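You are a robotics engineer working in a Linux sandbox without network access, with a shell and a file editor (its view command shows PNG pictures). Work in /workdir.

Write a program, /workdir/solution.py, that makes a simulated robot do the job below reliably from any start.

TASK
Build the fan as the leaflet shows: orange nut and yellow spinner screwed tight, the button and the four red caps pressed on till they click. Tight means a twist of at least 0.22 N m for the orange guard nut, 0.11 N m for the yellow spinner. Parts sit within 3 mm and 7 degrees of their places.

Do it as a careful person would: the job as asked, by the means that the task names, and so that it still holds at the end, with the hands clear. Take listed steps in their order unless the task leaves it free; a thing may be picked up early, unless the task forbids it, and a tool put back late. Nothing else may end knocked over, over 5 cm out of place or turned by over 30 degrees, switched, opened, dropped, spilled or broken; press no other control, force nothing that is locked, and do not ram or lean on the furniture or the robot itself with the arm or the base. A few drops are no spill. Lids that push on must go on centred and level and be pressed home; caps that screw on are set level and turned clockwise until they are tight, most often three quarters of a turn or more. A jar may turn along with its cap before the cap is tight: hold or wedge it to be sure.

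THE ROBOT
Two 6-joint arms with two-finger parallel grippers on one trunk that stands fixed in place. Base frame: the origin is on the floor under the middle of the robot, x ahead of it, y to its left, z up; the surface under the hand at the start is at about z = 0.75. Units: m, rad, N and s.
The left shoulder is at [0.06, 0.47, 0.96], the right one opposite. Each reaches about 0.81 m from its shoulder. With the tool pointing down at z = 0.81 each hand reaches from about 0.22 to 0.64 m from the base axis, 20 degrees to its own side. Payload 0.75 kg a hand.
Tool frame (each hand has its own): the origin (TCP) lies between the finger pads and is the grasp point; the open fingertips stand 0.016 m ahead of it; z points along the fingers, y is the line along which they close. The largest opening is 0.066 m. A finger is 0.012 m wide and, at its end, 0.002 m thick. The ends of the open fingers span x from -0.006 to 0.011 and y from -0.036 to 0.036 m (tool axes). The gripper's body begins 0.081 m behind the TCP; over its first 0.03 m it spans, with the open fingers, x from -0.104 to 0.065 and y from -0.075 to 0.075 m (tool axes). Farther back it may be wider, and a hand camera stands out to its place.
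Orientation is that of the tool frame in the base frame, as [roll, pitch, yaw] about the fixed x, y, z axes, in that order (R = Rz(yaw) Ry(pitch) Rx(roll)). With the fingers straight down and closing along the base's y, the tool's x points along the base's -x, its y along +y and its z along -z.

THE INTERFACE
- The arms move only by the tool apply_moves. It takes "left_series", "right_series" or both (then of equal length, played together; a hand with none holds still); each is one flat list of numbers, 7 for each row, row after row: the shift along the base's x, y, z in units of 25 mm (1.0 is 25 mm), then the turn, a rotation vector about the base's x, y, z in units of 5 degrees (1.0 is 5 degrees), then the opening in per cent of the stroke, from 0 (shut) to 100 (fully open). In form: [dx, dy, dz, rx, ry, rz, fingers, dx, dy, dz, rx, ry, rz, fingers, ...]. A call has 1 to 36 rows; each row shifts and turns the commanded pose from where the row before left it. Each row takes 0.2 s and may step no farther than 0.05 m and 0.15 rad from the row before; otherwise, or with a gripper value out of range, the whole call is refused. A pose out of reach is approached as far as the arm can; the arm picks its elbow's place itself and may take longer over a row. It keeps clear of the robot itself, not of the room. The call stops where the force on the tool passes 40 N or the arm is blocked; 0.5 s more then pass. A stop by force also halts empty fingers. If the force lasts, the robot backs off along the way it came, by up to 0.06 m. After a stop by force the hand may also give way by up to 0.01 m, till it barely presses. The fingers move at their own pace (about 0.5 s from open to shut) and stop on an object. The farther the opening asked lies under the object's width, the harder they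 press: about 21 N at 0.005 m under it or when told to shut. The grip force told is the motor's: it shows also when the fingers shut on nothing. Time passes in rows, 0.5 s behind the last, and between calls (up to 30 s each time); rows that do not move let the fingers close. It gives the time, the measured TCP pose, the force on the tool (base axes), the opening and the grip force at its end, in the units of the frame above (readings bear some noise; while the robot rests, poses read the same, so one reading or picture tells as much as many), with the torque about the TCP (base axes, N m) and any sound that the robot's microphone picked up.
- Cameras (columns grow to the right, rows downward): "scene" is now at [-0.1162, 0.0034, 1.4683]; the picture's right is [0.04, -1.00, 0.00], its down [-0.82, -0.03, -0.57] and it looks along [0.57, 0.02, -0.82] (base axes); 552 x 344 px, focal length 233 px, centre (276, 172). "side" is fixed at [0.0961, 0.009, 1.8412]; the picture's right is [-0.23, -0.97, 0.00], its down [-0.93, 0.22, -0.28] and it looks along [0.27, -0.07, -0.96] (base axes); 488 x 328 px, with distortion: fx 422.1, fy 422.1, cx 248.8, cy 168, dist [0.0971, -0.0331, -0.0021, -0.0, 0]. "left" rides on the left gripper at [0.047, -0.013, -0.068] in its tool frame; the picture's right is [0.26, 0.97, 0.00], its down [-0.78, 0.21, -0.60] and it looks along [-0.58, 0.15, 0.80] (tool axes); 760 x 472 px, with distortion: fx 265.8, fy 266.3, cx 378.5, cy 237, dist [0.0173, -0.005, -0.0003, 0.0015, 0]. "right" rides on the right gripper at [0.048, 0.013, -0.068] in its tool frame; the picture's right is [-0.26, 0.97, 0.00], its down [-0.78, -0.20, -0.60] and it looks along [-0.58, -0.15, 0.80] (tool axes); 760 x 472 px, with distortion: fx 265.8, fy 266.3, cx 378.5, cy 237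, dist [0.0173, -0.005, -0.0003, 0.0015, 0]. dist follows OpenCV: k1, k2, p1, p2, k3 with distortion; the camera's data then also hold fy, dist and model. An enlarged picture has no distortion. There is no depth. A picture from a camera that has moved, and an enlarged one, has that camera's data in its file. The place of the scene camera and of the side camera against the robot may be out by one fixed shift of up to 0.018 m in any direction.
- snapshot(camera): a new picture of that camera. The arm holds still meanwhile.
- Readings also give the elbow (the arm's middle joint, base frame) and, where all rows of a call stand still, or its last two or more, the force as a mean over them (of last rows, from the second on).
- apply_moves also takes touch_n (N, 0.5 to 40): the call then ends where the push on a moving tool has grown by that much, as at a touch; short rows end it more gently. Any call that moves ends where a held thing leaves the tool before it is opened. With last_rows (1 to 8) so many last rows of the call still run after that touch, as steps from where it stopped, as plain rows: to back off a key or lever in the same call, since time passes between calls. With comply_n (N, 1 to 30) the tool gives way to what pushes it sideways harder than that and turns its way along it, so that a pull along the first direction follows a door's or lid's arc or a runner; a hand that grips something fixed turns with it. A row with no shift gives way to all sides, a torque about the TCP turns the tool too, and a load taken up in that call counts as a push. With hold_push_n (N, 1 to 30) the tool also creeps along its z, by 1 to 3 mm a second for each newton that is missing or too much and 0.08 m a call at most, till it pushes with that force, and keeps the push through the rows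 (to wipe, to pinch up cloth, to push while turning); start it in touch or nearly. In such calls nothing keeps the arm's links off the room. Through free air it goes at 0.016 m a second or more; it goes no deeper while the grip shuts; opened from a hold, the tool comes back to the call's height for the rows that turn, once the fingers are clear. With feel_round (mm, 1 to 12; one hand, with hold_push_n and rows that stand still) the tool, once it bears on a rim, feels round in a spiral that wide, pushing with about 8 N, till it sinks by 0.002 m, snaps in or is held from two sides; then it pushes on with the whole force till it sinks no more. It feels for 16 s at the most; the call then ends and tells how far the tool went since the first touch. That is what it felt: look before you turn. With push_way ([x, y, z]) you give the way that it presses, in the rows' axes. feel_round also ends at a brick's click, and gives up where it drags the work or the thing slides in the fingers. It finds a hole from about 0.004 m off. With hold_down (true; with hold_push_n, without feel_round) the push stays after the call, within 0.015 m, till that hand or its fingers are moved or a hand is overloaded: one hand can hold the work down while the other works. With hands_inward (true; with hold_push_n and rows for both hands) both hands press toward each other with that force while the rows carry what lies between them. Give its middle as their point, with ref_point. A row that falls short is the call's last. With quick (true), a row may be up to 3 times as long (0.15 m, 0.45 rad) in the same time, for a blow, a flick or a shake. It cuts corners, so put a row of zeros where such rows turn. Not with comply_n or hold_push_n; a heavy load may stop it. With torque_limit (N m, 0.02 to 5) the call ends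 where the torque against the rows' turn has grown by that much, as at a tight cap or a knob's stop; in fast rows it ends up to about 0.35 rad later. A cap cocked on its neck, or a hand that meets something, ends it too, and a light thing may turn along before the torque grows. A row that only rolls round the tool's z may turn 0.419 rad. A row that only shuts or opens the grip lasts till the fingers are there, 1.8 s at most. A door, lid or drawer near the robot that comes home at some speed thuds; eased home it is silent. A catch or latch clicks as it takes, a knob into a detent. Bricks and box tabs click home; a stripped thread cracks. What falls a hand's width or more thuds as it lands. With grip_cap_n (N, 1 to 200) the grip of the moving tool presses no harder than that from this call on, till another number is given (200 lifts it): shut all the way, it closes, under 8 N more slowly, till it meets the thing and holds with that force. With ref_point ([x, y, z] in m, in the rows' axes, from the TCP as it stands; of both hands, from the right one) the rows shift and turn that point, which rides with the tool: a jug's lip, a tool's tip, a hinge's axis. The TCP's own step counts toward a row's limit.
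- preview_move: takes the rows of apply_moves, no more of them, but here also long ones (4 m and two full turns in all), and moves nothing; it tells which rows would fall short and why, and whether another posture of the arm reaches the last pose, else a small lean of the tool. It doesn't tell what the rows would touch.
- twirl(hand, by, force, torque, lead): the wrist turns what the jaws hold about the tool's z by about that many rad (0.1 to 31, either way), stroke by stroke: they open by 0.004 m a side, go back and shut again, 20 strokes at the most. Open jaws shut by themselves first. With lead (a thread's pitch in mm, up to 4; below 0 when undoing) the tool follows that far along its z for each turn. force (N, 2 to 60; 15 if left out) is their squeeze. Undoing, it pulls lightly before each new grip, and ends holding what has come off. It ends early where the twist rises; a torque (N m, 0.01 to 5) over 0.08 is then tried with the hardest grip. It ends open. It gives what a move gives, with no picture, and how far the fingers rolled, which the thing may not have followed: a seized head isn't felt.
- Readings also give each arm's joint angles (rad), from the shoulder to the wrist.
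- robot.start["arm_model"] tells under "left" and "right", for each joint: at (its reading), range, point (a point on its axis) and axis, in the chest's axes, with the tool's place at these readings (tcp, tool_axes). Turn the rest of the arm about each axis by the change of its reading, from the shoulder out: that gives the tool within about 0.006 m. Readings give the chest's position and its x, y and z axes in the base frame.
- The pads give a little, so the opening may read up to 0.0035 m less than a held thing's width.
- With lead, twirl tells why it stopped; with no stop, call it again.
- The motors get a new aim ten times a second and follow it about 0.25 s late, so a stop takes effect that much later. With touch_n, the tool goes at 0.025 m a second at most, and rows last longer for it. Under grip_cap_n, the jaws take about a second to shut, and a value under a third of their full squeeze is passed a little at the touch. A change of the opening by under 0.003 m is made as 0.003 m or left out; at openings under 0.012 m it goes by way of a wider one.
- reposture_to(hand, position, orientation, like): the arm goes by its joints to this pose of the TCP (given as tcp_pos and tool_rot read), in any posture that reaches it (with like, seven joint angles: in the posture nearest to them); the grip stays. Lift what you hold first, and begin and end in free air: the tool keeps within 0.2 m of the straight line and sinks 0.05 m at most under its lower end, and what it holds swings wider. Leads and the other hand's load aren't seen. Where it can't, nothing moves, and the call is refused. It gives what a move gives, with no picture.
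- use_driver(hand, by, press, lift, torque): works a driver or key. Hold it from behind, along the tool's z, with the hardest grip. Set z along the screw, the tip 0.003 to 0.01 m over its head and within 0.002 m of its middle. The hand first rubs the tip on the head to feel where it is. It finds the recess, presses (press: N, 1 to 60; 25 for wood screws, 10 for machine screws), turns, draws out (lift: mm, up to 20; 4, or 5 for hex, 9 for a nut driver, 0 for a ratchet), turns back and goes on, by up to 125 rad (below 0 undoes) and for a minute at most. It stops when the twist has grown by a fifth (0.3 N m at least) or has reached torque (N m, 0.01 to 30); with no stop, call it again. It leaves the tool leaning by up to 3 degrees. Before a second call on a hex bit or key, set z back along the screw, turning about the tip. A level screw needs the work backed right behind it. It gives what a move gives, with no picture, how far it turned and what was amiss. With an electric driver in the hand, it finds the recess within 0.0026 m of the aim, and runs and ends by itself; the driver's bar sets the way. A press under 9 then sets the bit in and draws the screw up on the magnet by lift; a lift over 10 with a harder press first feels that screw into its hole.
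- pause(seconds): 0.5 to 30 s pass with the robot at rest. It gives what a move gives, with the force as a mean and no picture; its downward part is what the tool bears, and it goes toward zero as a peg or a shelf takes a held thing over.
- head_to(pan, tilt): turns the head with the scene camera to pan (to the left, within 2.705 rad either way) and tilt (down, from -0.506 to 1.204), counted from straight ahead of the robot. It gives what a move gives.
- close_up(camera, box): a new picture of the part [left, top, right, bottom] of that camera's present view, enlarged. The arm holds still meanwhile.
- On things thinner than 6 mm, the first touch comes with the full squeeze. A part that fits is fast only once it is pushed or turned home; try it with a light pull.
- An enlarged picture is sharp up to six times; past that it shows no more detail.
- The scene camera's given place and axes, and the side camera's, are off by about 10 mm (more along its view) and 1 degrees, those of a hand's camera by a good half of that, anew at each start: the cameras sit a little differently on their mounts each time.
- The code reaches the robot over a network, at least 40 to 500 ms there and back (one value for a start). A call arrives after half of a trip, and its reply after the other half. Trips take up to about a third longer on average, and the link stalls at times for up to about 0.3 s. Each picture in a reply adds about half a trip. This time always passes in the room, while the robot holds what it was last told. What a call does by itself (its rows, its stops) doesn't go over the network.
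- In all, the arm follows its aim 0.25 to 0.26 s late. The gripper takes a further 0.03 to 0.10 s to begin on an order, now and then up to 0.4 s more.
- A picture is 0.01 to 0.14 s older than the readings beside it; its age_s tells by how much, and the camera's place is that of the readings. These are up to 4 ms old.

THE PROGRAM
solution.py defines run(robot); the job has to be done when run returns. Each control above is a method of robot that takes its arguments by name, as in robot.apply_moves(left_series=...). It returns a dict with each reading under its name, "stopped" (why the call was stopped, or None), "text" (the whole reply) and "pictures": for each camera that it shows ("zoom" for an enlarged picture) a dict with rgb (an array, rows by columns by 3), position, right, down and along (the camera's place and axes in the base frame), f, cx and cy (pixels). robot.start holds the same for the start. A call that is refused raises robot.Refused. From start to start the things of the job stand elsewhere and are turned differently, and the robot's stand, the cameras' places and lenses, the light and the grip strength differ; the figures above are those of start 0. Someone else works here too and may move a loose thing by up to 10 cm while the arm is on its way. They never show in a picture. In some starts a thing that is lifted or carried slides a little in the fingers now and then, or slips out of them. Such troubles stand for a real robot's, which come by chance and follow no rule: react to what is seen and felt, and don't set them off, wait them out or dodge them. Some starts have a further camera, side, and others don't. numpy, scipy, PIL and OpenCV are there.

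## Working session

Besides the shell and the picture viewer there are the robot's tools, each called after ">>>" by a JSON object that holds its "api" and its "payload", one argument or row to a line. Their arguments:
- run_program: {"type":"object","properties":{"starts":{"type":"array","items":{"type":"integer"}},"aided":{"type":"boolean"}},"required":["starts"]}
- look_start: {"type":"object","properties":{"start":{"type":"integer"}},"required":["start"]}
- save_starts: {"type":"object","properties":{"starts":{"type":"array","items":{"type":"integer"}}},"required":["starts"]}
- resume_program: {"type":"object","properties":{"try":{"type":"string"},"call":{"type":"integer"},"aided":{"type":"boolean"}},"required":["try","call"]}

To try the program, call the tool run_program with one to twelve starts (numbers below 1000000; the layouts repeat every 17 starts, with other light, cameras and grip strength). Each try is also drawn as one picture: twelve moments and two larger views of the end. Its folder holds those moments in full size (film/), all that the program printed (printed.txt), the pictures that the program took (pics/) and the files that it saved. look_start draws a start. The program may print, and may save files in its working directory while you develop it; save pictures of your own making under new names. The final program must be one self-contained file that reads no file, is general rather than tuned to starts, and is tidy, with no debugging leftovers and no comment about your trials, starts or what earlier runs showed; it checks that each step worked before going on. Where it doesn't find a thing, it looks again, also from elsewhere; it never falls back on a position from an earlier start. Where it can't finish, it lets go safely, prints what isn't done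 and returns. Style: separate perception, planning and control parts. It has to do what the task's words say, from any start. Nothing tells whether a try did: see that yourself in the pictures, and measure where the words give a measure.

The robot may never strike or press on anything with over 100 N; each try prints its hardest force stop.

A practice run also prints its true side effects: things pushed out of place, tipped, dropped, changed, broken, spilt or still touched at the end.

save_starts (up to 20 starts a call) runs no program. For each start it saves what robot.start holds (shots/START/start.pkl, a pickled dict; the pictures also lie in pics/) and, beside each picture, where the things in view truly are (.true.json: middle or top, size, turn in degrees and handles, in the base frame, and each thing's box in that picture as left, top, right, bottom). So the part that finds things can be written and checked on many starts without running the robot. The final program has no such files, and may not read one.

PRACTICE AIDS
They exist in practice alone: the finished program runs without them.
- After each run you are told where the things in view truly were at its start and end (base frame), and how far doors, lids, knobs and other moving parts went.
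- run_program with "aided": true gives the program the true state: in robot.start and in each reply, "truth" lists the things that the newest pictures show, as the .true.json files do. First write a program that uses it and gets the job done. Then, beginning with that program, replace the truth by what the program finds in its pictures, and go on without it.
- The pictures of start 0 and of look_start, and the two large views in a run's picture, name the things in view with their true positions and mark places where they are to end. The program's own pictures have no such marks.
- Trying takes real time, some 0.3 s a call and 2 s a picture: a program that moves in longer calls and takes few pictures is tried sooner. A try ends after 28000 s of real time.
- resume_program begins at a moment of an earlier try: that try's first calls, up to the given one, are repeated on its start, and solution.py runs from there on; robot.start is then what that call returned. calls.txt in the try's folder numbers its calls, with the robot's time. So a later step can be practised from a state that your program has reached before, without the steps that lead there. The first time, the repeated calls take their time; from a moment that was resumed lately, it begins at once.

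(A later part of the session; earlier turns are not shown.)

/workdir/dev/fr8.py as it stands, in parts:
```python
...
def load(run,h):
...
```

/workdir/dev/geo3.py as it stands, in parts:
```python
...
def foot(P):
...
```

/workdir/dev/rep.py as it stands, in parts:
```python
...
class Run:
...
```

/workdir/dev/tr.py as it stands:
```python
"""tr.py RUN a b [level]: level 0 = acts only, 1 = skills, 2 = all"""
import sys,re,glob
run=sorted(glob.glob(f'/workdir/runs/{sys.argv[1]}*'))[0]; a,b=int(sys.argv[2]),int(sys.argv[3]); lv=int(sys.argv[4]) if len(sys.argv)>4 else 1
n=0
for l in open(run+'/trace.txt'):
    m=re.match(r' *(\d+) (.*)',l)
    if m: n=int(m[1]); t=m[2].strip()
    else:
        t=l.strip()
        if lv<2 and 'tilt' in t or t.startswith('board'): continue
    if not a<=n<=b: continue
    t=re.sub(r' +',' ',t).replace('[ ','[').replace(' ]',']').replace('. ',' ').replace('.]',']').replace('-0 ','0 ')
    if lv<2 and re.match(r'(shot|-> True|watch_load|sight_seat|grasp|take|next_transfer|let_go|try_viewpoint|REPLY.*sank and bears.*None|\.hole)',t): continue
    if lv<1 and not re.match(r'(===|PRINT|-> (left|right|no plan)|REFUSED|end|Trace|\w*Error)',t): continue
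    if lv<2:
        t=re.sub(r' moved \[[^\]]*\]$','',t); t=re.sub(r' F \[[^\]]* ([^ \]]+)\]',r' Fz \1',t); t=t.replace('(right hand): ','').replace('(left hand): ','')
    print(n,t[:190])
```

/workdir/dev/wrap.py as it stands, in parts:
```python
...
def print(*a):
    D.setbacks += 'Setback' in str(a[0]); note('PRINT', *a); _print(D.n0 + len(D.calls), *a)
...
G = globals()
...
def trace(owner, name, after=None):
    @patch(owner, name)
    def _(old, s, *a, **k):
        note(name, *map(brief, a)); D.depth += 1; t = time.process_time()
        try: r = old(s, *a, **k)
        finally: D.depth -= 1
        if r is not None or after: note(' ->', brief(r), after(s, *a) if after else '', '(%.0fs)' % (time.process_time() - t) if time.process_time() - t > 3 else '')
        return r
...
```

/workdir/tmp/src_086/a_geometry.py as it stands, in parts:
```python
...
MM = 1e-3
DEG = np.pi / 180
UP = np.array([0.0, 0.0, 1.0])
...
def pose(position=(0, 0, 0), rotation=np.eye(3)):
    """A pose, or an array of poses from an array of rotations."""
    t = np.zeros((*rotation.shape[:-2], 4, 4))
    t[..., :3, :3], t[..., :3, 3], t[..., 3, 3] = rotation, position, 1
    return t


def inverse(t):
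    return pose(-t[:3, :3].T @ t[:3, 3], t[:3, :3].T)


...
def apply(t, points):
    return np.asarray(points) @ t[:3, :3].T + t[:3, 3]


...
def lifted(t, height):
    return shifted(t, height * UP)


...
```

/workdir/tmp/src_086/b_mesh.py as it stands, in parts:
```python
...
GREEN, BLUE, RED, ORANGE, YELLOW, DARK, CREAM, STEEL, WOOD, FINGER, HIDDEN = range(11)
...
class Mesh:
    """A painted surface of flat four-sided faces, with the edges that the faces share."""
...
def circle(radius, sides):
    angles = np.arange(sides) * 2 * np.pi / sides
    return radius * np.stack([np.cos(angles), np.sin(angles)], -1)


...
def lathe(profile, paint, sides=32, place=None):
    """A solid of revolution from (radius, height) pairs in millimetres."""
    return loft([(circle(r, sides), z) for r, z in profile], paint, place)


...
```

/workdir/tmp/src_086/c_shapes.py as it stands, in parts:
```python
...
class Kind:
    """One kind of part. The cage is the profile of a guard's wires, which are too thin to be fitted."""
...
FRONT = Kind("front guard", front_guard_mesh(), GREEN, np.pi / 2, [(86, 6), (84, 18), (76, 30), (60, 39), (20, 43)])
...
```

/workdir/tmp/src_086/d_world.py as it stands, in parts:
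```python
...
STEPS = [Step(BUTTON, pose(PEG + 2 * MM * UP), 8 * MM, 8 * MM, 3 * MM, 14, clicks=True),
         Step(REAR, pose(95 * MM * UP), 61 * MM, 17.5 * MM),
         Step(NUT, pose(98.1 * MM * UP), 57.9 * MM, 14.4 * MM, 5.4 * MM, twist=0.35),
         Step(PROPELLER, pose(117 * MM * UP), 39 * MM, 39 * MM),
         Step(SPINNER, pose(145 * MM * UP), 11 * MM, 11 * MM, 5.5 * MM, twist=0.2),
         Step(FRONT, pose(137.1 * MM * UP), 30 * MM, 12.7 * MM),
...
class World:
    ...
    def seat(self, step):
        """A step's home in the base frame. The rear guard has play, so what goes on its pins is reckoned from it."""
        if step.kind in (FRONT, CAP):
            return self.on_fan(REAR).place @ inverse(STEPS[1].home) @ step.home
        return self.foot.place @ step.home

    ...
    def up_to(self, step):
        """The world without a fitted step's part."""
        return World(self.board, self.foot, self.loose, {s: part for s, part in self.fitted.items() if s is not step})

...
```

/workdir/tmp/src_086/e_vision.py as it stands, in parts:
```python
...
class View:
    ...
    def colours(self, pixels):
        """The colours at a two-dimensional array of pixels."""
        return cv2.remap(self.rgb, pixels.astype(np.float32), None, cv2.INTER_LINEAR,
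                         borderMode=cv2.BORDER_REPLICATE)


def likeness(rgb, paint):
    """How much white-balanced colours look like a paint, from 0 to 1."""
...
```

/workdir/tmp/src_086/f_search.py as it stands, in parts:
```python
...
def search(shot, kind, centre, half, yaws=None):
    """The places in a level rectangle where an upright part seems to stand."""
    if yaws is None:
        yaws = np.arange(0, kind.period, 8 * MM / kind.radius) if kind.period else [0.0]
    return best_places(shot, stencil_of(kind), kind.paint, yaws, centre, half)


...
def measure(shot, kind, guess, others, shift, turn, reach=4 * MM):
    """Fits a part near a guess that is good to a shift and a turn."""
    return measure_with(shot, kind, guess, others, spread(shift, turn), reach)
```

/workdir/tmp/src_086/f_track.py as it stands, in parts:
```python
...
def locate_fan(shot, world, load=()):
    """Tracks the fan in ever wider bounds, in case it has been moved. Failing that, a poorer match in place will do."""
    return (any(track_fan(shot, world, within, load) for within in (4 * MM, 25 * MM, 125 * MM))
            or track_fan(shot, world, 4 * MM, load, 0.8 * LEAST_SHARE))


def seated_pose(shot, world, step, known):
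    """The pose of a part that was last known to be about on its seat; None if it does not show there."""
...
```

```bash
cd /workdir && grep -n "class Shot" -A32 src/*.py | head -60; cat > tmp/hub.py <<'EOF'
exec(open('/workdir/dev/rep.py').read())
import re,sys
from multiprocessing import Pool
HUBK=Kind("hub", Mesh(lathe([(0, 41), (20, 41), (20, 53.5), (18, 55.8), (13.1, 55.8), (0, 56)], [GREEN] * 4 + [CREAM])), GREEN)
def stats(shot,place):
    ring=np.array([np.c_[circle(r*MM,24),np.full(24,FRONT.height)] for r in (14.5,16,17.5)])
    rgb,seen=shot.colours(apply(place,ring))
    g=likeness(rgb,GREEN)
    mid=np.array([np.c_[circle(r*MM,24),np.full(24,FRONT.height)] for r in (3,6,9)])
    rgb2,seen2=shot.colours(apply(place,mid))
    c=likeness(rgb2,CREAM)
    f=measure(shot,HUBK,place,[],2*MM,1*DEG,4*MM)
    return 'green %.2f seen %.2f cream %.2f fit %.2f/%d'%(g.mean(),np.mean(seen),c.mean(),f.share,f.count)
def one(name):
    r=Run(name); out=[]
    L=open(r.dir+'/trace.txt').read().splitlines()
    for i,l in enumerate(L):
        for what in ('front guard','spinner'):
            if 'height_on_seat '+what in l:
                call=next((int(x.split()[0]) for x in L[i:i+8] if ' shot ' in x),None)
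                if call is None: continue
                try:
                    j,shot=r.shot(call)
                except Exception as e:
                    continue
                w=j.world; step=STEPS[5]
                if what=='front guard':
                    if step not in w.fitted: continue
                    part=w.fitted[step]; below=w.up_to(step); before=below.foot.place
                    if not locate_fan(shot,below,[part]): out.append('%s %d nofan'%(name,call)); continue
                    part.place=below.foot.place@inverse(before)@part.place
                    place=seated_pose(shot,below,step,part.place)
                    if place is None: out.append('%s %d none'%(name,call)); continue
                    out.append('POS %s %d h %.1f %s'%(name,call,(inverse(below.seat(step))@place)[2,3]/MM,stats(shot,place)))
                elif not any(o.startswith('NEG') for o in out):
                    locate_fan(shot,w)
                    out.append('NEG %s %d %s'%(name,call,stats(shot,lifted(w.seat(step),-6*MM))))
    return out
names=[os.path.basename(d) for d in sorted(glob.glob('/workdir/runs/08[0356]_*')) if os.path.exists(d+'/log.pkl')]
print(len(names))
with Pool(2) as p:
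    for o in p.imap(one,names):
        for s in o: print(s,flush=True)
EOF
time timeout 500 python tmp/hub.py > tmp/hub.txt 2>&1; grep -v NEG tmp/hub.txt; grep NEG tmp/hub.txt
```

```text
src/f_search.py:11:class Shot:
src/f_search.py-12-    """Views taken from one place, the finer ones last."""
src/f_search.py-13-    views: list
src/f_search.py-14-    camera: np.ndarray      # the camera's pose in the base frame
src/f_search.py-15-    tool: np.ndarray        # the pose of the hand that carries the camera
src/f_search.py-16-    fingers: list           # that hand's (mesh, pose in the camera) bodies
src/f_search.py-17-
src/f_search.py-18-    def colours(self, points):
src/f_search.py-19-        """The colours at a two-dimensional array of points, and whether each point is in sight."""
src/f_search.py-20-        points = apply(inverse(self.camera), points)
src/f_search.py-21-        rgb, seen = np.zeros(points.shape, np.float32), np.zeros(points.shape[:2], bool)
src/f_search.py-22-        for view in self.views:
src/f_search.py-23-            pixels = view.project(points)
src/f_search.py-24-            inside = view.inside(pixels) & (points[..., 2] > 0)
src/f_search.py-25-            rgb[inside], seen = view.colours(pixels)[inside], seen | inside
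src/f_search.py-26-        if self.fingers:
src/f_search.py-27-            rays = np.ones((*points[::3, ::3].shape[:2], 3))
src/f_search.py-28-            rays[..., :2] = points[::3, ::3, :2] / np.maximum(points[::3, ::3, 2:], 1e-4)
src/f_search.py-29-            hidden = np.isfinite(first_hits(rays.reshape(-1, 3), self.fingers)[0]).reshape(rays.shape[:2])
src/f_search.py-30-            seen &= np.kron(hidden, np.ones((3, 3)))[:seen.shape[0], :seen.shape[1]] == 0
src/f_search.py-31-        return rgb, seen
src/f_search.py-32-
src/f_search.py-33-    def bodies(self, parts):
src/f_search.py-34-        """What may hide a thing: the fingers and these parts."""
src/f_search.py-35-        return self.fingers + [(part.kind.mesh, inverse(self.camera) @ part.place) for part in parts]
src/f_search.py-36-
src/f_search.py-37-
src/f_search.py-38-def level_grid(centre, half, cell=CELL):
src/f_search.py-39-    """A level grid of points around a centre; rows run along y and columns along x."""
src/f_search.py-40-    x, y = (cell * np.arange(-int(h / cell), int(h / cell) + 1) for h in half)
src/f_search.py-41-    return np.stack([*np.meshgrid(x, y), np.zeros((len(y), len(x)))], -1) + centre
src/f_search.py-42-
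src/f_search.py-43-
37
POS 083_start119 510 h -0.7 green 1.00 seen 1.00 cream 1.00 fit 0.92/182
POS 083_start120 613 h -0.2 green 0.73 seen 1.00 cream 1.00 fit 0.82/121
POS 083_start121 782 h -0.7 green 1.00 seen 1.00 cream 1.00 fit 0.89/195
POS 083_start122 619 h 0.1 green 1.00 seen 1.00 cream 1.00 fit 0.89/194
POS 083_start123 617 h -2.5 green 0.99 seen 1.00 cream 1.00 fit 0.79/148
POS 083_start124 883 h 0.2 green 1.00 seen 1.00 cream 1.00 fit 0.86/181
POS 083_start125 543 h 0.2 green 1.00 seen 1.00 cream 1.00 fit 0.88/189
POS 083_start126 616 h -0.1 green 0.95 seen 1.00 cream 1.00 fit 0.82/160
POS 083_start127 638 h -0.6 green 1.00 seen 1.00 cream 1.00 fit 0.86/170
POS 083_start128 536 h 0.1 green 1.00 seen 1.00 cream 1.00 fit 0.90/185
POS 083_start129 672 h 0.1 green 1.00 seen 1.00 cream 1.00 fit 0.85/177
POS 083_start130 653 h -0.4 green 1.00 seen 1.00 cream 1.00 fit 0.92/195
POS 085_start143 1047 h 0.2 green 1.00 seen 1.00 cream 1.00 fit 0.89/187
POS 085_start144 651 h -0.0 green 1.00 seen 1.00 cream 1.00 fit 0.87/213
POS 085_start145 553 h 0.1 green 1.00 seen 1.00 cream 1.00 fit 0.94/189
POS 085_start146 790 h 0.2 green 1.00 seen 1.00 cream 1.00 fit 0.85/182
POS 085_start147 686 h -0.1 green 1.00 seen 1.00 cream 1.00 fit 0.93/192
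POS 085_start148 617 h 0.4 green 0.98 seen 1.00 cream 1.00 fit 0.85/149
POS 085_start149 635 h -1.7 green 1.00 seen 1.00 cream 1.00 fit 0.89/203
POS 085_start151 510 h 0.2 green 1.00 seen 1.00 cream 1.00 fit 0.91/201
POS 085_start152 624 h -1.5 green 1.00 seen 1.00 cream 1.00 fit 0.89/176
POS 085_start153 597 h -1.8 green 1.00 seen 1.00 cream 1.00 fit 0.88/180
POS 085_start154 587 h 0.4 green 0.99 seen 1.00 cream 1.00 fit 0.80/128
POS 086_start143 763 h 0.3 green 1.00 seen 1.00 cream 1.00 fit 0.88/186
POS 086_start150 500 h -1.3 green 0.97 seen 1.00 cream 1.00 fit 0.71/112
POS 086_start155 590 h 0.2 green 0.86 seen 1.00 cream 1.00 fit 0.87/124
POS 086_start156 537 h -0.1 green 1.00 seen 1.00 cream 1.00 fit 0.91/189
POS 086_start157 661 h 0.3 green 1.00 seen 1.00 cream 1.00 fit 0.77/156
POS 086_start157 718 h -1.3 green 1.00 seen 1.00 cream 1.00 fit 0.96/172
086_start158 819 none
POS 086_start158 928 h 0.5 green 1.00 seen 1.00 cream 1.00 fit 0.88/191
086_start159 555 nofan
POS 086_start160 642 h 0.0 green 1.00 seen 1.00 cream 1.00 fit 0.81/157
POS 086_start161 643 h 0.3 green 1.00 seen 1.00 cream 1.00 fit 0.79/159
POS 086_start162 542 h -6.6 green 0.00 seen 1.00 cream 0.02 fit 0.03/5
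POS 086_start163 708 h 0.3 green 1.00 seen 1.00 cream 1.00 fit 0.80/148
NEG 083_start119 387 green 0.25 seen 1.00 cream 0.00 fit 0.04/27
NEG 083_start120 480 green 0.26 seen 1.00 cream 0.01 fit 0.05/32
NEG 083_start121 607 green 0.40 seen 1.00 cream 0.24 fit 0.08/51
NEG 083_start122 494 green 0.04 seen 1.00 cream 0.08 fit 0.03/21
NEG 083_start123 509 green 0.00 seen 1.00 cream 0.02 fit 0.01/4
NEG 083_start124 740 green 0.43 seen 1.00 cream 0.26 fit 0.06/41
NEG 083_start125 435 green 0.00 seen 1.00 cream 0.04 fit 0.01/5
NEG 083_start126 499 green 0.29 seen 1.00 cream 0.19 fit 0.04/27
NEG 083_start127 536 green 0.24 seen 1.00 cream 0.00 fit 0.01/7
NEG 083_start128 430 green 0.01 seen 1.00 cream 0.06 fit 0.01/5
NEG 083_start129 545 green 0.22 seen 1.00 cream 0.00 fit 0.09/59
NEG 083_start130 527 green 0.01 seen 1.00 cream 0.02 fit 0.01/9
NEG 085_start143 832 green 0.34 seen 1.00 cream 0.02 fit 0.02/12
NEG 085_start144 539 green 0.06 seen 1.00 cream 0.16 fit 0.03/23
NEG 085_start145 432 green 0.00 seen 1.00 cream 0.02 fit 0.02/17
NEG 085_start146 652 green 0.26 seen 1.00 cream 0.13 fit 0.02/13
NEG 085_start147 556 green 0.00 seen 1.00 cream 0.14 fit 0.02/11
NEG 085_start148 497 green 0.02 seen 1.00 cream 0.04 fit 0.01/9
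NEG 085_start149 487 green 0.03 seen 1.00 cream 0.22 fit 0.03/19
NEG 085_start150 390 green 0.25 seen 1.00 cream 0.13 fit 0.04/26
NEG 085_start151 402 green 0.05 seen 1.00 cream 0.02 fit 0.03/19
NEG 085_start152 506 green 0.00 seen 1.00 cream 0.03 fit 0.01/6
NEG 085_start153 485 green 0.01 seen 1.00 cream 0.08 fit 0.01/6
NEG 085_start154 466 green 0.24 seen 1.00 cream 0.01 fit 0.08/56
NEG 086_start143 662 green 0.36 seen 1.00 cream 0.01 fit 0.08/55
NEG 086_start150 376 green 0.22 seen 1.00 cream 0.01 fit 0.08/53
NEG 086_start155 482 green 0.40 seen 1.00 cream 0.08 fit 0.04/32
NEG 086_start156 428 green 0.00 seen 1.00 cream 0.00 fit 0.01/9
NEG 086_start157 535 green 0.04 seen 1.00 cream 0.08 fit 0.02/17
NEG 086_start158 650 green 0.27 seen 1.00 cream 0.47 fit 0.08/50
NEG 086_start159 432 green 0.04 seen 1.00 cream 0.05 fit 0.02/14
NEG 086_start160 535 green 0.30 seen 1.00 cream 0.02 fit 0.02/11
NEG 086_start161 515 green 0.28 seen 1.00 cream 0.13 fit 0.07/53
NEG 086_start162 440 green 0.01 seen 1.00 cream 0.02 fit 0.03/24
NEG 086_start163 554 green 0.27 seen 1.00 cream 0.06 fit 0.08/53
real	0m39.593s
user	1m16.968s
sys	0m0.594s
```

```bash
cd /workdir && grep -n "propeller" runs/086_start124/trace.txt | head -5; python dev/tr.py 086_start124 400 700 1 | grep -v "^[0-9]*  *\.s\| ->$" | awk '!s[$0]++' | cut -c1-170 | head -120
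```

```text
6:  11 . 0.96/664 propeller [467.1 201.4 755.7] tilt 0.3 yaw -2.1 err [ -2.9 -13.5  -1.3] tilt 0 moved [ 2.1  1.4 -1.3 -0.3 -0.  -2.1]
11:  11 . 0.95/665 propeller [468.8 202.  753.6] tilt 0.3 yaw -2.1 err [ -1.2 -12.9  -3.4] tilt 0 moved [ 1.8  0.6 -2.1  0.  -0.1 -0. ]
21:  14   . 0.97/299 propeller [459.6 229.  761.8] tilt 2.3 yaw -3.0 err [-9.9 13.7  4.8] tilt 0 moved [-2.5  0.1  4.8  1.2  2.  -1. ]
27:  16   . 0.95/235 propeller [479.2 217.1 758.4] tilt 0.7 yaw -2.0 err [9.1 1.9 1.4] tilt 0 moved [-0.8 -0.7  1.4  0.5 -0.5  0.1]
33:  18   . 0.93/355 propeller [477.9 212.3 757.6] tilt 0.2 yaw -2.0 err [ 7.9 -2.8  0.6] tilt 0 moved [ 0.8 -0.   0.5  0.2 -0.  -0.1]
404 creep left 0.6 miss [0.2 -0.8 -0.6] turn [-0.1 0.4 -0.3] Fz 4.3
405 -> [449.8 -107.9 876.4]
407 shut 46.7
412 shut 46.4
417 shut 45.6
422 shut 45.6
427 shut 45.2
432 shut 45.6
435 centre_over right nut [449.8 -107.9 876.4]
438  0.88/503 rear guard [446.2 -105.3 851.1] tilt 1.2 yaw -161.2 err [2.7 -4.1 -0.5] tilt 1 yaw -107.0
438  0.91/525 rear guard [446.2 -105.3 851.2] tilt 1.4 yaw 162.1 err [2.6 -4.1 -0.5] tilt 1 yaw -107.0
444 creep left -0.5 miss [1.1 0.4 0.5] turn [0.2 0.3 0.2] Fz 3.1
445 -> [447.4 -106.8 876.2]
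447 shut 45.6
452 shut 45.6
452 tighten right nut 0.1134
507 === act 14 cpu 121 wall 1118
507 height_on_seat nut
509  0.83/505 rear guard [444.3 -103.5 851.4] tilt 0.7 yaw 163.4 err [3 -4.4 -0.2] tilt 1 yaw -127.0
509  0.95/560 rear guard [444.3 -103.5 851.4] tilt 0.7 yaw 142.1 err [2.9 -4.3 -0.2] tilt 1 yaw -127.0
509  0.89/346 nut [444.4 -103.3 852.6] tilt 1.1 yaw 140.5 err [3.3 -5.2 -2.3] tilt 1
509 -> -0.0019
509 === act 15 cpu 121 wall 1121
509 plan_station
509 -> [445.4 -103.9 756.4] (8s)
509 -> left propeller [476.6 211.2 757.2] tilt 0.1 yaw -2.5 err [6.5 -3.8 0.2] tilt 0 tilt 38 cost 2.6 step 3 (8s)
512  0.89/288 propeller [476.3 211.3 757] tilt 0.2 yaw -2.4 err [6.3 -3.7 -0] tilt 0
519 creep left 0.1 miss [-0.5 -0.3 -0.4] turn [0 0.3 0] Fz 2.7
520 shut 30.0
523  0.81/193 propeller [475 212.8 802.1] tilt 0.6 yaw -2.2 err [6.1 -4.3 -0.9] tilt 1
523 -> held [18.5 0.1 32.9] [-35.4 -0.5 -45] o 30.0
523 bring_home propeller
526  0.79/189 propeller [441.3 -104.6 943.6] tilt 0.9 yaw -128.1 err [3.1 -3.5 -1.4] tilt 1
526  0.79/188 propeller [441.3 -104.6 943.6] tilt 0.9 yaw -128.1 err [3.1 -3.5 -1.4] tilt 1
526 -> held [18.6 0.1 32.9] [-35.4 -0.5 -45] o 30.0
526  0.82/55 rear guard [444.9 -103.2 851.4] tilt 0.1 yaw 140.8 err [3.9 -4.2 -0.2] tilt 1 yaw -127.0
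527 insert propeller [0 0 0]
530 creep left -1.9 miss [0.5 -1.1 1.9] turn [-0.5 -0.5 0] Fz 3.1
531  0.81/193 propeller [444.6 -102.4 922.3] tilt 0.8 yaw -129.2 err [3.7 -3.5 -1.7] tilt 1
531  0.81/192 propeller [444.6 -102.4 922.3] tilt 0.8 yaw -129.2 err [3.7 -3.5 -1.7] tilt 1
531 -> held [18.5 0.1 32.9] [-35.4 -0.5 -45.1] o 30.0
531  0.92/76 rear guard [445.1 -103 850.9] tilt 0.7 yaw 142.7 err [3.8 -4 -0.7] tilt 1 yaw -127.0
536 creep left -4.9 miss [0.5 -1.6 4.9] turn [-0.6 -0.7 0.1] Fz 1.2
537 push 4.0 3.0 {} moved [-6.2 1.3 -12.2 -1.8 -1.1 -0.3] Fz 2.9 []
538 push 4.0 0.4 {'feel_round': 4.0} moved [-9.3 3.6 -23.1 0.5 -1 3.9] Fz 5.6 ['[-0.0044, -0.0016, 0.0005]']
539 -> False
543  0.79/191 propeller [444.3 -104.2 944.7] tilt 1.0 yaw -127.5 err [4.1 -4.3 -1.3] tilt 1
543  0.80/191 propeller [444.3 -104.2 944.7] tilt 0.9 yaw -127.4 err [4.1 -4.3 -1.3] tilt 1
543  0.79/190 propeller [444.2 -104.1 944.7] tilt 1.0 yaw -127.5 err [4.1 -4.3 -1.3] tilt 1
543  0.80/191 propeller [444.3 -104.2 944.7] tilt 0.9 yaw -127.5 err [4.1 -4.3 -1.3] tilt 1
543 -> held [18.7 0.2 32.8] [-35.6 -0.8 -44.9] o 30.0
543  0.96/107 rear guard [437.6 -97.6 851.1] tilt 0.2 yaw 137.4 err [5.7 -4.5 -0.5] tilt 1 yaw -128.0
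544 insert propeller [0 0 0]
553 creep left -4.1 miss [-1.4 -2.3 4.1] turn [-0.3 -0.1 -0.3] Fz -1.5
554  0.79/189 propeller [439.2 -95.3 919.7] tilt 0.3 yaw -132.2 err [4.2 -3.4 -1.3] tilt 1
554  0.80/191 propeller [439.2 -95.3 919.7] tilt 0.3 yaw -132.2 err [4.2 -3.4 -1.3] tilt 1
554  0.79/190 propeller [439.2 -95.3 919.7] tilt 0.3 yaw -132.2 err [4.2 -3.4 -1.3] tilt 1
554 -> held [18.6 0.3 32.8] [-35.5 -0.8 -44.9] o 30.0
554  0.76/70 rear guard [436.9 -96.7 850.8] tilt 0.8 yaw 137.0 err [4.5 -3.7 -0.8] tilt 1 yaw -128.0
554  0.93/83 rear guard [436.8 -96.7 850.8] tilt 0.9 yaw 141.6 err [4.4 -3.6 -0.8] tilt 1 yaw -128.0
557 creep left -0.2 miss [0.7 -1.3 0.2] turn [-0.4 -0.3 0.1] Fz 0.2
558 push 4.0 3.0 {} moved [-4.9 1.7 -4 -2.5 -1.6 -0.3] Fz 4.8 []
559 push 4.0 0.4 {'feel_round': 4.0} moved [-9.4 3.1 -36.4 -0.4 -0.5 -0.5] Fz -0.4 ['[-0.0094, 0.0034, -0.0364]']
560 -> False
564  0.77/185 propeller [436.3 -97.6 944.5] tilt 1.2 yaw -128.5 err [4 -3.6 -1.5] tilt 1
564  0.76/184 propeller [436.3 -97.6 944.5] tilt 1.2 yaw -128.5 err [4 -3.6 -1.5] tilt 1
564 -> held [18.5 0.3 32.9] [-35.4 -0.8 -45.1] o 30.0
564  0.96/109 rear guard [427.3 -92.9 851.4] tilt 0.2 yaw 136.4 err [4.4 -4.8 -0.2] tilt 1 yaw -132.0
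565 insert propeller [0 0 0]
576 creep left -0.8 miss [1 0.3 0.8] turn [0.8 0.1 0.2] Fz 0.3
577  0.78/189 propeller [426.2 -93.4 922.9] tilt 0.9 yaw -128.9 err [3.3 -4.1 -1.1] tilt 1
577 -> held [18.5 0.3 32.9] [-35.3 -0.8 -45.1] o 30.0
577  0.93/81 rear guard [426.9 -92.1 850.5] tilt 0.7 yaw 137.8 err [3.5 -4.1 -1.2] tilt 1 yaw -132.0
577  0.93/80 rear guard [426.9 -92.1 850.4] tilt 0.8 yaw 137.8 err [3.5 -4 -1.3] tilt 1 yaw -132.0
582 creep left -0.8 miss [0.9 -0.6 0.8] turn [0.7 -0.2 0.1] Fz 0.8
583 push 4.0 3.0 {} moved [-9 0.9 -20.8 -1.7 -1.1 -0.8] Fz 2.7 []
584 push 4.0 0.4 {'feel_round': 4.0} moved [-2.6 0.3 -10.2 -0.5 -0.5 0.5] Fz -1.5 ['[-0.0007, 0.0002, -0.009]']
585 -> False
587 PRINT Setback: the propeller does not go onto its seat.
587 recover
590 === act 16 cpu 133 wall 1282
590 put_back
590 set_down [590 54.3 757] [-1.5 -5.5 37.6]
592  0.81/197 propeller [592.7 53.7 796] tilt 0.4 yaw -90.3 err [5.6 -4.4 -1] tilt 0
592  0.32/75 propeller [592.6 53.6 795.9] tilt 0.6 yaw -90.5 err [5.4 -4.5 -1.1] tilt 0
592 -> held [18.5 0.3 32.9] [-35.3 -0.8 -45.1] o 30.0
600 creep left -3.4 miss [0.3 -2.2 3.4] turn [-0.5 -0.2 -0.2] Fz 2.3
601 push 2 {} moved [1.3 -1.2 -1 -0.5 -1 -0.1] Fz 6.4 []
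606  0.91/306 propeller [590.9 54.7 756.9] tilt 0.3 yaw -90.5 err [5.9 -4.3 -0.1] tilt 0
606 === act 17 cpu 134 wall 1302
606 survey
611  1.00/41 cap [487 -265.2 757] tilt 0.6 yaw -0.0 err [0.9 -5.3 -0.1] tilt 0
611  0.98/42 cap [396.3 -302.3 756.9] tilt 0.4 yaw 0.0 err [0.3 -4.3 -0.1] tilt 0
611  1.00/42 cap [439.4 -309.7 757] tilt 0.6 yaw 0.0 err [0.3 -4.8 -0] tilt 0
611  1.00/42 cap [429.9 -259.7 757.2] tilt 0.6 yaw -0.6 err [1 -3.8 0.2] tilt 0
611  0.95/57 spinner [431.3 103 757.2] tilt 0.2 yaw 45.4 err [5.2 -4 -0.3] tilt 0
611  0.52/273 front guard [609 -399.4 754.8] tilt 2.8 yaw 26.7 err [-0.2 -6.7 -0.2] tilt 3 yaw -63.0
611  0.92/294 propeller [590.8 53.5 756.8] tilt 0.1 yaw -90.7 err [5.8 -5.5 -0.2] tilt 0
611  0.90/857 rear guard [415.6 -92.9 851.7] tilt 1.0 yaw 132.0 err [2.3 -3.6 0.1] tilt 1 yaw -137.0
611 plan_station
611 -> [417 -94 756.8] (8s)
611 -> left propeller [590.9 54.7 756.9] tilt 0.3 yaw -90.5 err [5.9 -4.3 -0.1] tilt 0 tilt -33 cost 2.6 step 3 (8s)
613  0.93/316 propeller [591 53.6 757.1] tilt 0.2 yaw -90.7 err [5.9 -5.4 0.1] tilt 0
618 creep left 0.4 miss [0.2 0 -0.4] turn [0.5 0.1 -0] Fz 3
620 shut 30.8
623  0.93/244 propeller [590.5 53 803.8] tilt 0.6 yaw -91.2 err [5.4 -5 -0.2] tilt 1
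623 -> held [-11.1 -0.1 33] [31.9 0.2 -47.6] o 30.8
623 bring_home propeller
625  0.92/240 propeller [412.8 -94.6 946.4] tilt 1.2 yaw -102.7 err [3.6 -3.4 -0.6] tilt 1
625 -> held [-11.1 -0.1 33.1] [31.9 0.2 -47.6] o 30.8
625  0.93/56 rear guard [417.1 -92.8 850.9] tilt 0.0 yaw 132.7 err [4.1 -3.8 -0.7] tilt 1 yaw -137.0
626 insert propeller [0 0 0]
629 creep left -0.6 miss [0 -0.6 0.6] turn [0 -0.1 0.1] Fz 1.2
630  0.91/236 propeller [416.8 -92.3 923.1] tilt 0.1 yaw -102.4 err [2.8 -3.3 -0.9] tilt 0
630 -> held [-11.1 -0.1 33.1] [31.9 0.2 -47.6] o 30.8
630  0.96/86 rear guard [416.7 -92.9 850.8] tilt 1.1 yaw 132.2 err [3.3 -3.6 -0.8] tilt 1 yaw -137.0
636 creep left -2.2 miss [-1 -2.3 2.2] turn [-0.7 -0.4 -0.1] Fz -3.1
637 push 4.0 3.0 {} moved [-9.7 0.3 -19.4 -1.8 -0.8 -0.3] Fz 2.2 []
638 push 4.0 0.4 {'feel_round': 4.0} moved [-13.6 4.8 -19.1 -0.9 -1.3 0.5] Fz 4 ['[-0.0076, 0.0008, -0.0004]']
639 -> False
```

```bash
cd /workdir && cat > tmp/pp.py <<'EOF'
import glob,re,os,numpy as np
for d in sorted(glob.glob('/workdir/runs/0[78]*')):
    if not os.path.exists(d+'/trace.txt'): continue
    if os.path.basename(d)<'076': continue
    L=open(d+'/trace.txt').read().splitlines()
    tilt=None
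    for i,l in enumerate(L):
        m=re.search(r'-> (left|right) propeller .* tilt (-?\d+) cost',l)
        if m: side,tilt=m.group(1),int(m.group(2))
        if re.search(r'insert propeller',l):
            tot=np.zeros(6); s=''; res=None; n=0
            for x in L[i+1:i+25]:
                m=re.search(r'push .* moved \[([^\]]*)\]',x)
                if m: v=np.array(m.group(1).split(),float); tot+=v; n+=1
                m=re.search(r'-> (True|False)',x)
                if m: res=m.group(1); break
                if 'insert' in x or '===' in x: break
            print(os.path.basename(d),l.split()[0],side,tilt,'n',n,'lat %.1f z %.1f'%(np.hypot(*tot[:2]),tot[2]),res)
EOF
python tmp/pp.py | awk '{print}' | sort -k4,4n | awk '{printf "%s\n",$0}' | cut -c1-70 | head -170
```

```text
083_start124 589 left -38 n 2 lat 14.5 z -36.3 False
083_start124 602 left -38 n 2 lat 7.9 z -9.6 False
083_start124 621 left -38 n 2 lat 6.9 z -14.7 False
086_start124 1004 left -38 n 2 lat 12.2 z -30.0 False
086_start124 1115 left -38 n 1 lat 8.5 z -30.8 False
086_start124 1171 left -38 n 1 lat 8.0 z -19.0 False
086_start124 965 left -38 n 2 lat 38.2 z -39.4 False
086_start124 987 left -38 n 1 lat 8.7 z -33.9 False
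086_start124 626 left -33 n 2 lat 23.9 z -38.5 False
086_start124 644 left -33 n 2 lat 7.9 z -2.4 False
086_start124 675 left -33 n 2 lat 12.3 z -3.2 False
083_start121 539 left -22 n 1 lat 6.9 z -35.8 True
081_start97 434 left -8 n 1 lat 1.6 z -39.0 True
083_start123 456 left -8 n 1 lat 1.1 z -32.4 True
085_start148 435 left -8 n 1 lat 1.0 z -36.7 True
086_start155 418 left -8 n 1 lat 1.7 z -34.8 True
086_start157 471 left -8 n 1 lat 0.4 z -34.6 True
081_start103 447 left 0 n 1 lat 0.5 z -39.2 True
081_start106 490 left 0 n 1 lat 0.2 z -41.0 True
081_start99 317 left 0 n 1 lat 0.5 z -38.6 True
083_start120 419 left 0 n 1 lat 1.1 z -37.7 True
083_start126 436 left 0 n 1 lat 0.2 z -37.0 True
085_start150 326 left 0 n 1 lat 0.2 z -41.0 True
085_start154 403 left 0 n 1 lat 0.4 z -36.5 True
086_start150 310 left 0 n 1 lat 1.0 z -40.3 True
086_start160 469 left 8 n 1 lat 1.6 z -39.6 True
081_start102 477 left 15 n 1 lat 4.1 z -30.6 True
081_start98 461 left 15 n 1 lat 3.4 z -32.5 True
083_start119 325 left 15 n 1 lat 3.0 z -33.2 True
085_start149 426 left 15 n 1 lat 1.9 z -30.9 True
085_start151 342 left 15 n 1 lat 3.2 z -39.1 True
085_start152 438 left 15 n 1 lat 3.0 z -38.0 True
081_start100 378 left 22 n 1 lat 1.8 z -25.7 True
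081_start104 477 left 22 n 1 lat 3.7 z -31.6 True
081_start105 417 left 22 n 1 lat 3.3 z -34.1 True
081_start95 528 left 22 n 2 lat 9.4 z -38.7 False
081_start95 551 left 22 n 1 lat 2.7 z -22.0 True
081_start96 382 left 22 n 2 lat 0.7 z -40.3 True
083_start122 426 left 22 n 1 lat 6.1 z -34.0 True
083_start125 353 left 22 n 2 lat 10.6 z -41.4 False
083_start125 373 left 22 n 1 lat 6.0 z -33.6 True
083_start129 481 left 22 n 2 lat 1.6 z -22.3 True
083_start130 464 left 22 n 1 lat 2.0 z -32.8 True
085_start147 491 left 22 n 1 lat 6.2 z -38.6 True
085_start153 410 left 22 n 2 lat 1.5 z -21.5 False
085_start153 427 left 22 n 1 lat 4.6 z -31.5 True
086_start156 368 left 22 n 1 lat 2.7 z -22.8 True
086_start159 363 left 22 n 1 lat 3.1 z -29.1 True
086_start163 494 left 22 n 1 lat 7.6 z -36.8 True
083_start128 367 left 28 n 2 lat 6.6 z -38.7 True
085_start143 668 left 28 n 1 lat 6.0 z -38.2 False
085_start143 685 left 28 n 2 lat 0.6 z -3.0 False
085_start143 707 left 28 n 2 lat 7.1 z -16.8 False
085_start143 772 left 28 n 1 lat 6.7 z -40.7 True
085_start145 365 left 28 n 1 lat 6.9 z -37.9 True
085_start146 592 left 28 n 1 lat 5.0 z -27.3 True
086_start143 594 left 28 n 2 lat 1.6 z -38.5 True
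086_start162 380 left 28 n 2 lat 4.2 z -40.1 True
083_start124 680 left 33 n 1 lat 4.4 z -21.1 True
083_start124 522 left 38 n 2 lat 5.3 z -11.8 False
083_start124 541 left 38 n 0 lat 0.0 z 0.0 None
083_start127 477 left 38 n 2 lat 2.8 z -42.5 True
086_start124 527 left 38 n 2 lat 16.3 z -35.3 False
086_start124 544 left 38 n 2 lat 15.1 z -40.4 False
086_start124 565 left 38 n 2 lat 11.7 z -31.0 False
086_start158 502 left 38 n 1 lat 9.7 z -38.7 False
086_start158 550 left 38 n 1 lat 10.5 z -26.6 False
086_start158 563 left 38 n 2 lat 14.7 z -40.1 False
086_start158 579 left 38 n 1 lat 7.9 z -40.1 True
085_start144 476 left 42 n 2 lat 4.4 z -40.8 True
086_start124 1222 left 42 n 2 lat 13.5 z -38.0 False
086_start124 779 left 42 n 2 lat 16.7 z -10.8 False
086_start124 833 left 42 n 2 lat 13.3 z -37.6 False
086_start124 850 left 42 n 2 lat 12.3 z -13.5 False
086_start124 867 left 42 n 2 lat 14.5 z -37.7 False
086_start161 451 left 42 n 2 lat 4.2 z -22.1 True
```

```bash
cd /workdir && cat > tmp/pq.py <<'EOF'
exec(open('/workdir/dev/rep.py').read())
import re
rows=[]
for d in sorted(glob.glob('/workdir/runs/0[78]*')):
    if not os.path.exists(d+'/trace.txt') or not os.path.exists(d+'/log.pkl') or os.path.basename(d)<'070': continue
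    L=open(d+'/trace.txt').read().splitlines()
    try: G=pickle.load(open(d+'/log.pkl','rb'))
    except Exception: continue
    n0=G.get('n0',0); C=G['calls']; side=None
    for i,l in enumerate(L):
        m=re.search(r'-> (left|right) propeller .* tilt (-?\d+) cost',l)
        if m: side=m.group(1)
        if re.search(r'insert propeller',l) and side:
            for x in L[i+1:i+25]:
                if re.search(r' push ',x):
                    c=int(x.split()[0])-n0
                    k=[k for k in (c-1,c,c-2) if 0<k<len(C) and 'hold_push_n' in C[k][1]]
                    if not k: continue
                    k=k[0]; b=C[k][2]; a=next(C[q][2] for q in range(k-1,0,-1) if side+'_tcp_pos' in C[q][2])
                    T=[pose(r[side+'_tcp_pos'],Rotation.from_euler('xyz',r[side+'_tool_rot']).as_matrix()) for r in (a,b)]
                    z=T[0][:3,2]; s=np.hypot(*z[:2]); u=z*[1,1,0]/max(s,1e-6)
                    p=inverse(T[0])[:3,:3]@np.array([0,0,-0.025])+np.array([0,0,0.011])
                    mv=(apply(T[1],p)-apply(T[0],p))/MM
                    way=np.array(C[k][1].get('push_way',[0,0,-1.]))
                    rows.append((np.degrees(np.arcsin(s)),os.path.basename(d),c,'feel' if 'feel_round' in C[k][1] else 'push',mv@u,np.cross(UP,u)@mv,mv[2],way@u/-way[2],np.degrees(u@T[1][:3,2]-s)))
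                if re.search(r'-> (True|False)',x) or '===' in x: break
for r in sorted(rows):
    if r[0]>12: print('%.0f %s %d %s along %.1f across %.1f z %.1f  lean*z %.1f rest %.1f dtilt %.1f'%(*r[:7],-r[7]*r[6],r[4]+r[7]*r[6],r[8]))
EOF
python tmp/pq.py | grep push
```

```text
14 073_start92 413 push along -0.9 across 1.4 z -32.9  lean*z 0.0 rest -0.9 dtilt -0.6
15 085_start152 449 push along -1.6 across 1.1 z -37.9  lean*z -4.8 rest 3.2 dtilt 1.5
15 073_start84 427 push along 1.0 across -0.8 z -35.2  lean*z 0.0 rest 1.0 dtilt 1.1
15 085_start151 355 push along -2.5 across 1.4 z -39.1  lean*z -5.1 rest 2.7 dtilt 1.3
17 083_start119 338 push along 0.1 across 2.5 z -32.7  lean*z -4.2 rest 4.2 dtilt 2.1
17 085_start149 440 push along 0.3 across 1.3 z -30.6  lean*z -4.1 rest 4.4 dtilt 1.8
17 081_start102 492 push along -1.5 across 3.1 z -30.4  lean*z -3.9 rest 2.4 dtilt 1.2
18 072_start81 499 push along 2.5 across -2.2 z -33.1  lean*z 0.0 rest 2.5 dtilt 1.5
18 081_start98 475 push along -0.9 across 2.7 z -32.3  lean*z -4.6 rest 3.7 dtilt 1.4
21 073_start91 397 push along -0.8 across 2.0 z -34.7  lean*z 0.0 rest -0.8 dtilt 0.9
21 081_start100 391 push along -0.9 across 0.9 z -25.7  lean*z -4.8 rest 3.9 dtilt 1.5
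22 083_start125 368 push along -0.5 across 0.9 z -17.8  lean*z -3.4 rest 2.9 dtilt 1.8
22 073_start88 412 push along -0.0 across -0.4 z -35.9  lean*z 0.0 rest -0.0 dtilt 0.9
22 083_start130 475 push along -1.3 across -1.0 z -32.7  lean*z -6.0 rest 4.7 dtilt 0.7
22 086_start159 379 push along -2.1 across 1.5 z -29.1  lean*z -5.8 rest 3.7 dtilt 1.1
23 081_start105 428 push along -2.3 across 0.9 z -33.9  lean*z -6.4 rest 4.0 dtilt 1.2
23 085_start147 509 push along -5.4 across -1.0 z -38.4  lean*z -7.2 rest 1.8 dtilt 1.3
23 071_start61 190 push along 2.5 across -0.5 z -36.9  lean*z 0.0 rest 2.5 dtilt 1.0
23 083_start122 439 push along -1.8 across -5.9 z -33.9  lean*z -6.5 rest 4.7 dtilt 1.4
23 083_start129 494 push along -0.8 across -0.5 z -15.1  lean*z -2.9 rest 2.1 dtilt 2.2
23 086_start156 382 push along -1.5 across -0.2 z -22.6  lean*z -4.4 rest 2.9 dtilt 1.6
23 072_start79 468 push along 2.1 across 0.3 z -33.4  lean*z 0.0 rest 2.1 dtilt 1.5
23 081_start96 395 push along -0.8 across 0.2 z -13.5  lean*z -2.6 rest 1.8 dtilt 2.2
23 081_start95 546 push along 0.2 across -1.8 z -14.3  lean*z -2.7 rest 3.0 dtilt 2.4
24 085_start153 438 push along -2.7 across 3.2 z -31.3  lean*z -5.8 rest 3.1 dtilt 0.9
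24 081_start104 486 push along -2.6 across 1.6 z -31.5  lean*z -6.0 rest 3.4 dtilt 1.3
24 073_start85 443 push along 0.6 across -0.2 z -37.1  lean*z 0.0 rest 0.6 dtilt 0.9
24 072_start78 473 push along 1.4 across -0.7 z -31.6  lean*z 0.0 rest 1.4 dtilt 1.1
24 072_start71 413 push along 0.7 across 0.9 z -41.3  lean*z 0.0 rest 0.7 dtilt 0.5
24 086_start163 506 push along -6.0 across 3.0 z -36.6  lean*z -7.2 rest 1.2 dtilt 1.3
24 083_start121 555 push along -5.2 across 3.4 z -35.7  lean*z -7.1 rest 1.9 dtilt 1.2
24 081_start95 564 push along -1.2 across 0.7 z -21.7  lean*z -4.3 rest 3.1 dtilt 1.8
24 085_start153 422 push along -1.4 across -2.5 z -13.1  lean*z -2.5 rest 1.1 dtilt 2.2
26 083_start125 389 push along -3.5 across 4.7 z -33.6  lean*z -7.5 rest 4.0 dtilt 0.8
26 085_start143 702 push along 2.1 across 0.3 z -1.9  lean*z -0.4 rest 2.5 dtilt 1.2
26 072_start75 536 push along 2.2 across 0.1 z -33.9  lean*z 0.0 rest 2.2 dtilt 1.2
27 085_start143 681 push along -5.5 across -1.6 z -38.2  lean*z -8.8 rest 3.3 dtilt 0.5
27 085_start145 376 push along -5.0 across 3.6 z -37.7  lean*z -8.4 rest 3.5 dtilt 0.9
27 083_start128 381 push along -0.1 across 0.1 z -15.0  lean*z -3.4 rest 3.3 dtilt 2.1
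27 086_start143 615 push along -1.6 across -0.7 z -10.9  lean*z -2.6 rest 0.9 dtilt 2.0
27 086_start162 392 push along -0.7 across -2.2 z -14.1  lean*z -3.2 rest 2.5 dtilt 2.2
28 085_start143 783 push along -6.1 across -0.8 z -40.6  lean*z -9.6 rest 3.5 dtilt 0.8
28 073_start94 366 push along -0.1 across 1.6 z -37.3  lean*z 0.0 rest -0.1 dtilt 1.0
29 072_start74 411 push along 0.1 across -0.5 z -30.4  lean*z 0.0 rest 0.1 dtilt 0.4
30 085_start146 603 push along -2.9 across 3.6 z -27.1  lean*z -6.5 rest 3.6 dtilt 0.6
30 083_start124 691 push along -3.4 across -0.6 z -21.1  lean*z -5.7 rest 2.4 dtilt 1.2
32 086_start124 637 push along -1.6 across -9.3 z -19.4  lean*z -5.4 rest 3.8 dtilt 1.7
32 086_start158 572 push along -5.6 across 1.5 z -15.7  lean*z -4.4 rest -1.2 dtilt 1.7
32 086_start124 1178 push along -6.0 across -3.9 z -19.0  lean*z -5.5 rest -0.5 dtilt 1.3
33 086_start124 873 push along -0.9 across -0.5 z -0.6  lean*z -0.2 rest -0.7 dtilt 2.5
34 072_start73 485 push along 1.0 across -0.3 z -34.2  lean*z 0.0 rest 1.0 dtilt 0.9
34 086_start158 598 push along -7.3 across 0.2 z -39.9  lean*z -11.9 rest 4.6 dtilt 0.5
34 086_start124 668 push along 0.5 across -0.4 z -2.9  lean*z -0.9 rest 1.4 dtilt 1.1
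34 086_start124 685 push along 1.9 across -0.3 z -2.6  lean*z -0.8 rest 2.6 dtilt 0.7
34 086_start124 978 push along -2.6 across -3.3 z -17.7  lean*z -5.3 rest 2.8 dtilt 1.2
35 086_start158 557 push along -9.2 across 2.8 z -26.6  lean*z -8.1 rest -1.1 dtilt 0.9
35 086_start124 537 push along -3.4 across -4.1 z -12.2  lean*z -3.7 rest 0.4 dtilt 1.8
35 083_start124 597 push along -3.5 across 0.1 z -16.6  lean*z -5.1 rest 1.6 dtilt 0.8
35 086_start124 1022 push along -6.9 across -5.7 z -16.1  lean*z -4.9 rest -2.0 dtilt 2.1
36 086_start124 558 push along -2.2 across -2.9 z -4.0  lean*z -1.2 rest -1.0 dtilt 2.4
36 086_start124 1127 push along -6.3 across -4.7 z -30.7  lean*z -9.6 rest 3.3 dtilt 1.1
36 086_start158 513 push along -8.9 across 2.3 z -38.7  lean*z -12.1 rest 3.1 dtilt 0.5
36 083_start124 616 push along 0.4 across 0.9 z -0.6  lean*z -0.2 rest 0.6 dtilt 1.8
36 086_start124 583 push along -4.8 across -6.5 z -20.8  lean*z -6.5 rest 1.7 dtilt 1.6
37 086_start124 998 push along -7.2 across -3.0 z -33.8  lean*z -10.8 rest 3.6 dtilt 0.6
38 086_start124 843 push along -1.5 across -6.0 z -13.1  lean*z -4.2 rest 2.7 dtilt 1.6
38 073_start93 687 push along 1.0 across -0.8 z -32.0  lean*z 0.0 rest 1.0 dtilt 1.1
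38 083_start127 486 push along -2.0 across -0.8 z -15.5  lean*z -4.8 rest 2.8 dtilt 1.2
39 086_start161 463 push along -2.7 across -0.8 z -15.4  lean*z -5.1 rest 2.4 dtilt 1.2
39 083_start124 536 push along -1.8 across 1.0 z -4.4  lean*z -1.5 rest -0.3 dtilt 2.0
39 086_start124 860 push along -2.9 across -5.1 z -10.6  lean*z -3.5 rest 0.6 dtilt 1.6
39 086_start124 1228 push along -0.8 across 1.7 z -3.4  lean*z -1.1 rest 0.3 dtilt 1.8
39 086_start124 785 push along -5.6 across -0.7 z -9.1  lean*z -3.0 rest -2.6 dtilt 1.3
39 085_start144 484 push along -2.7 across -1.0 z -13.6  lean*z -4.4 rest 1.7 dtilt 1.5
40 072_start76 486 push along 0.1 across -1.4 z -31.2  lean*z 0.0 rest 0.1 dtilt 0.3
44 085_start143 725 push along 2.1 across 0.2 z -0.5  lean*z -0.2 rest 2.2 dtilt 1.0
59 083_start124 640 push along -3.1 across -2.3 z -7.7  lean*z -3.3 rest 0.2 dtilt 1.1
```

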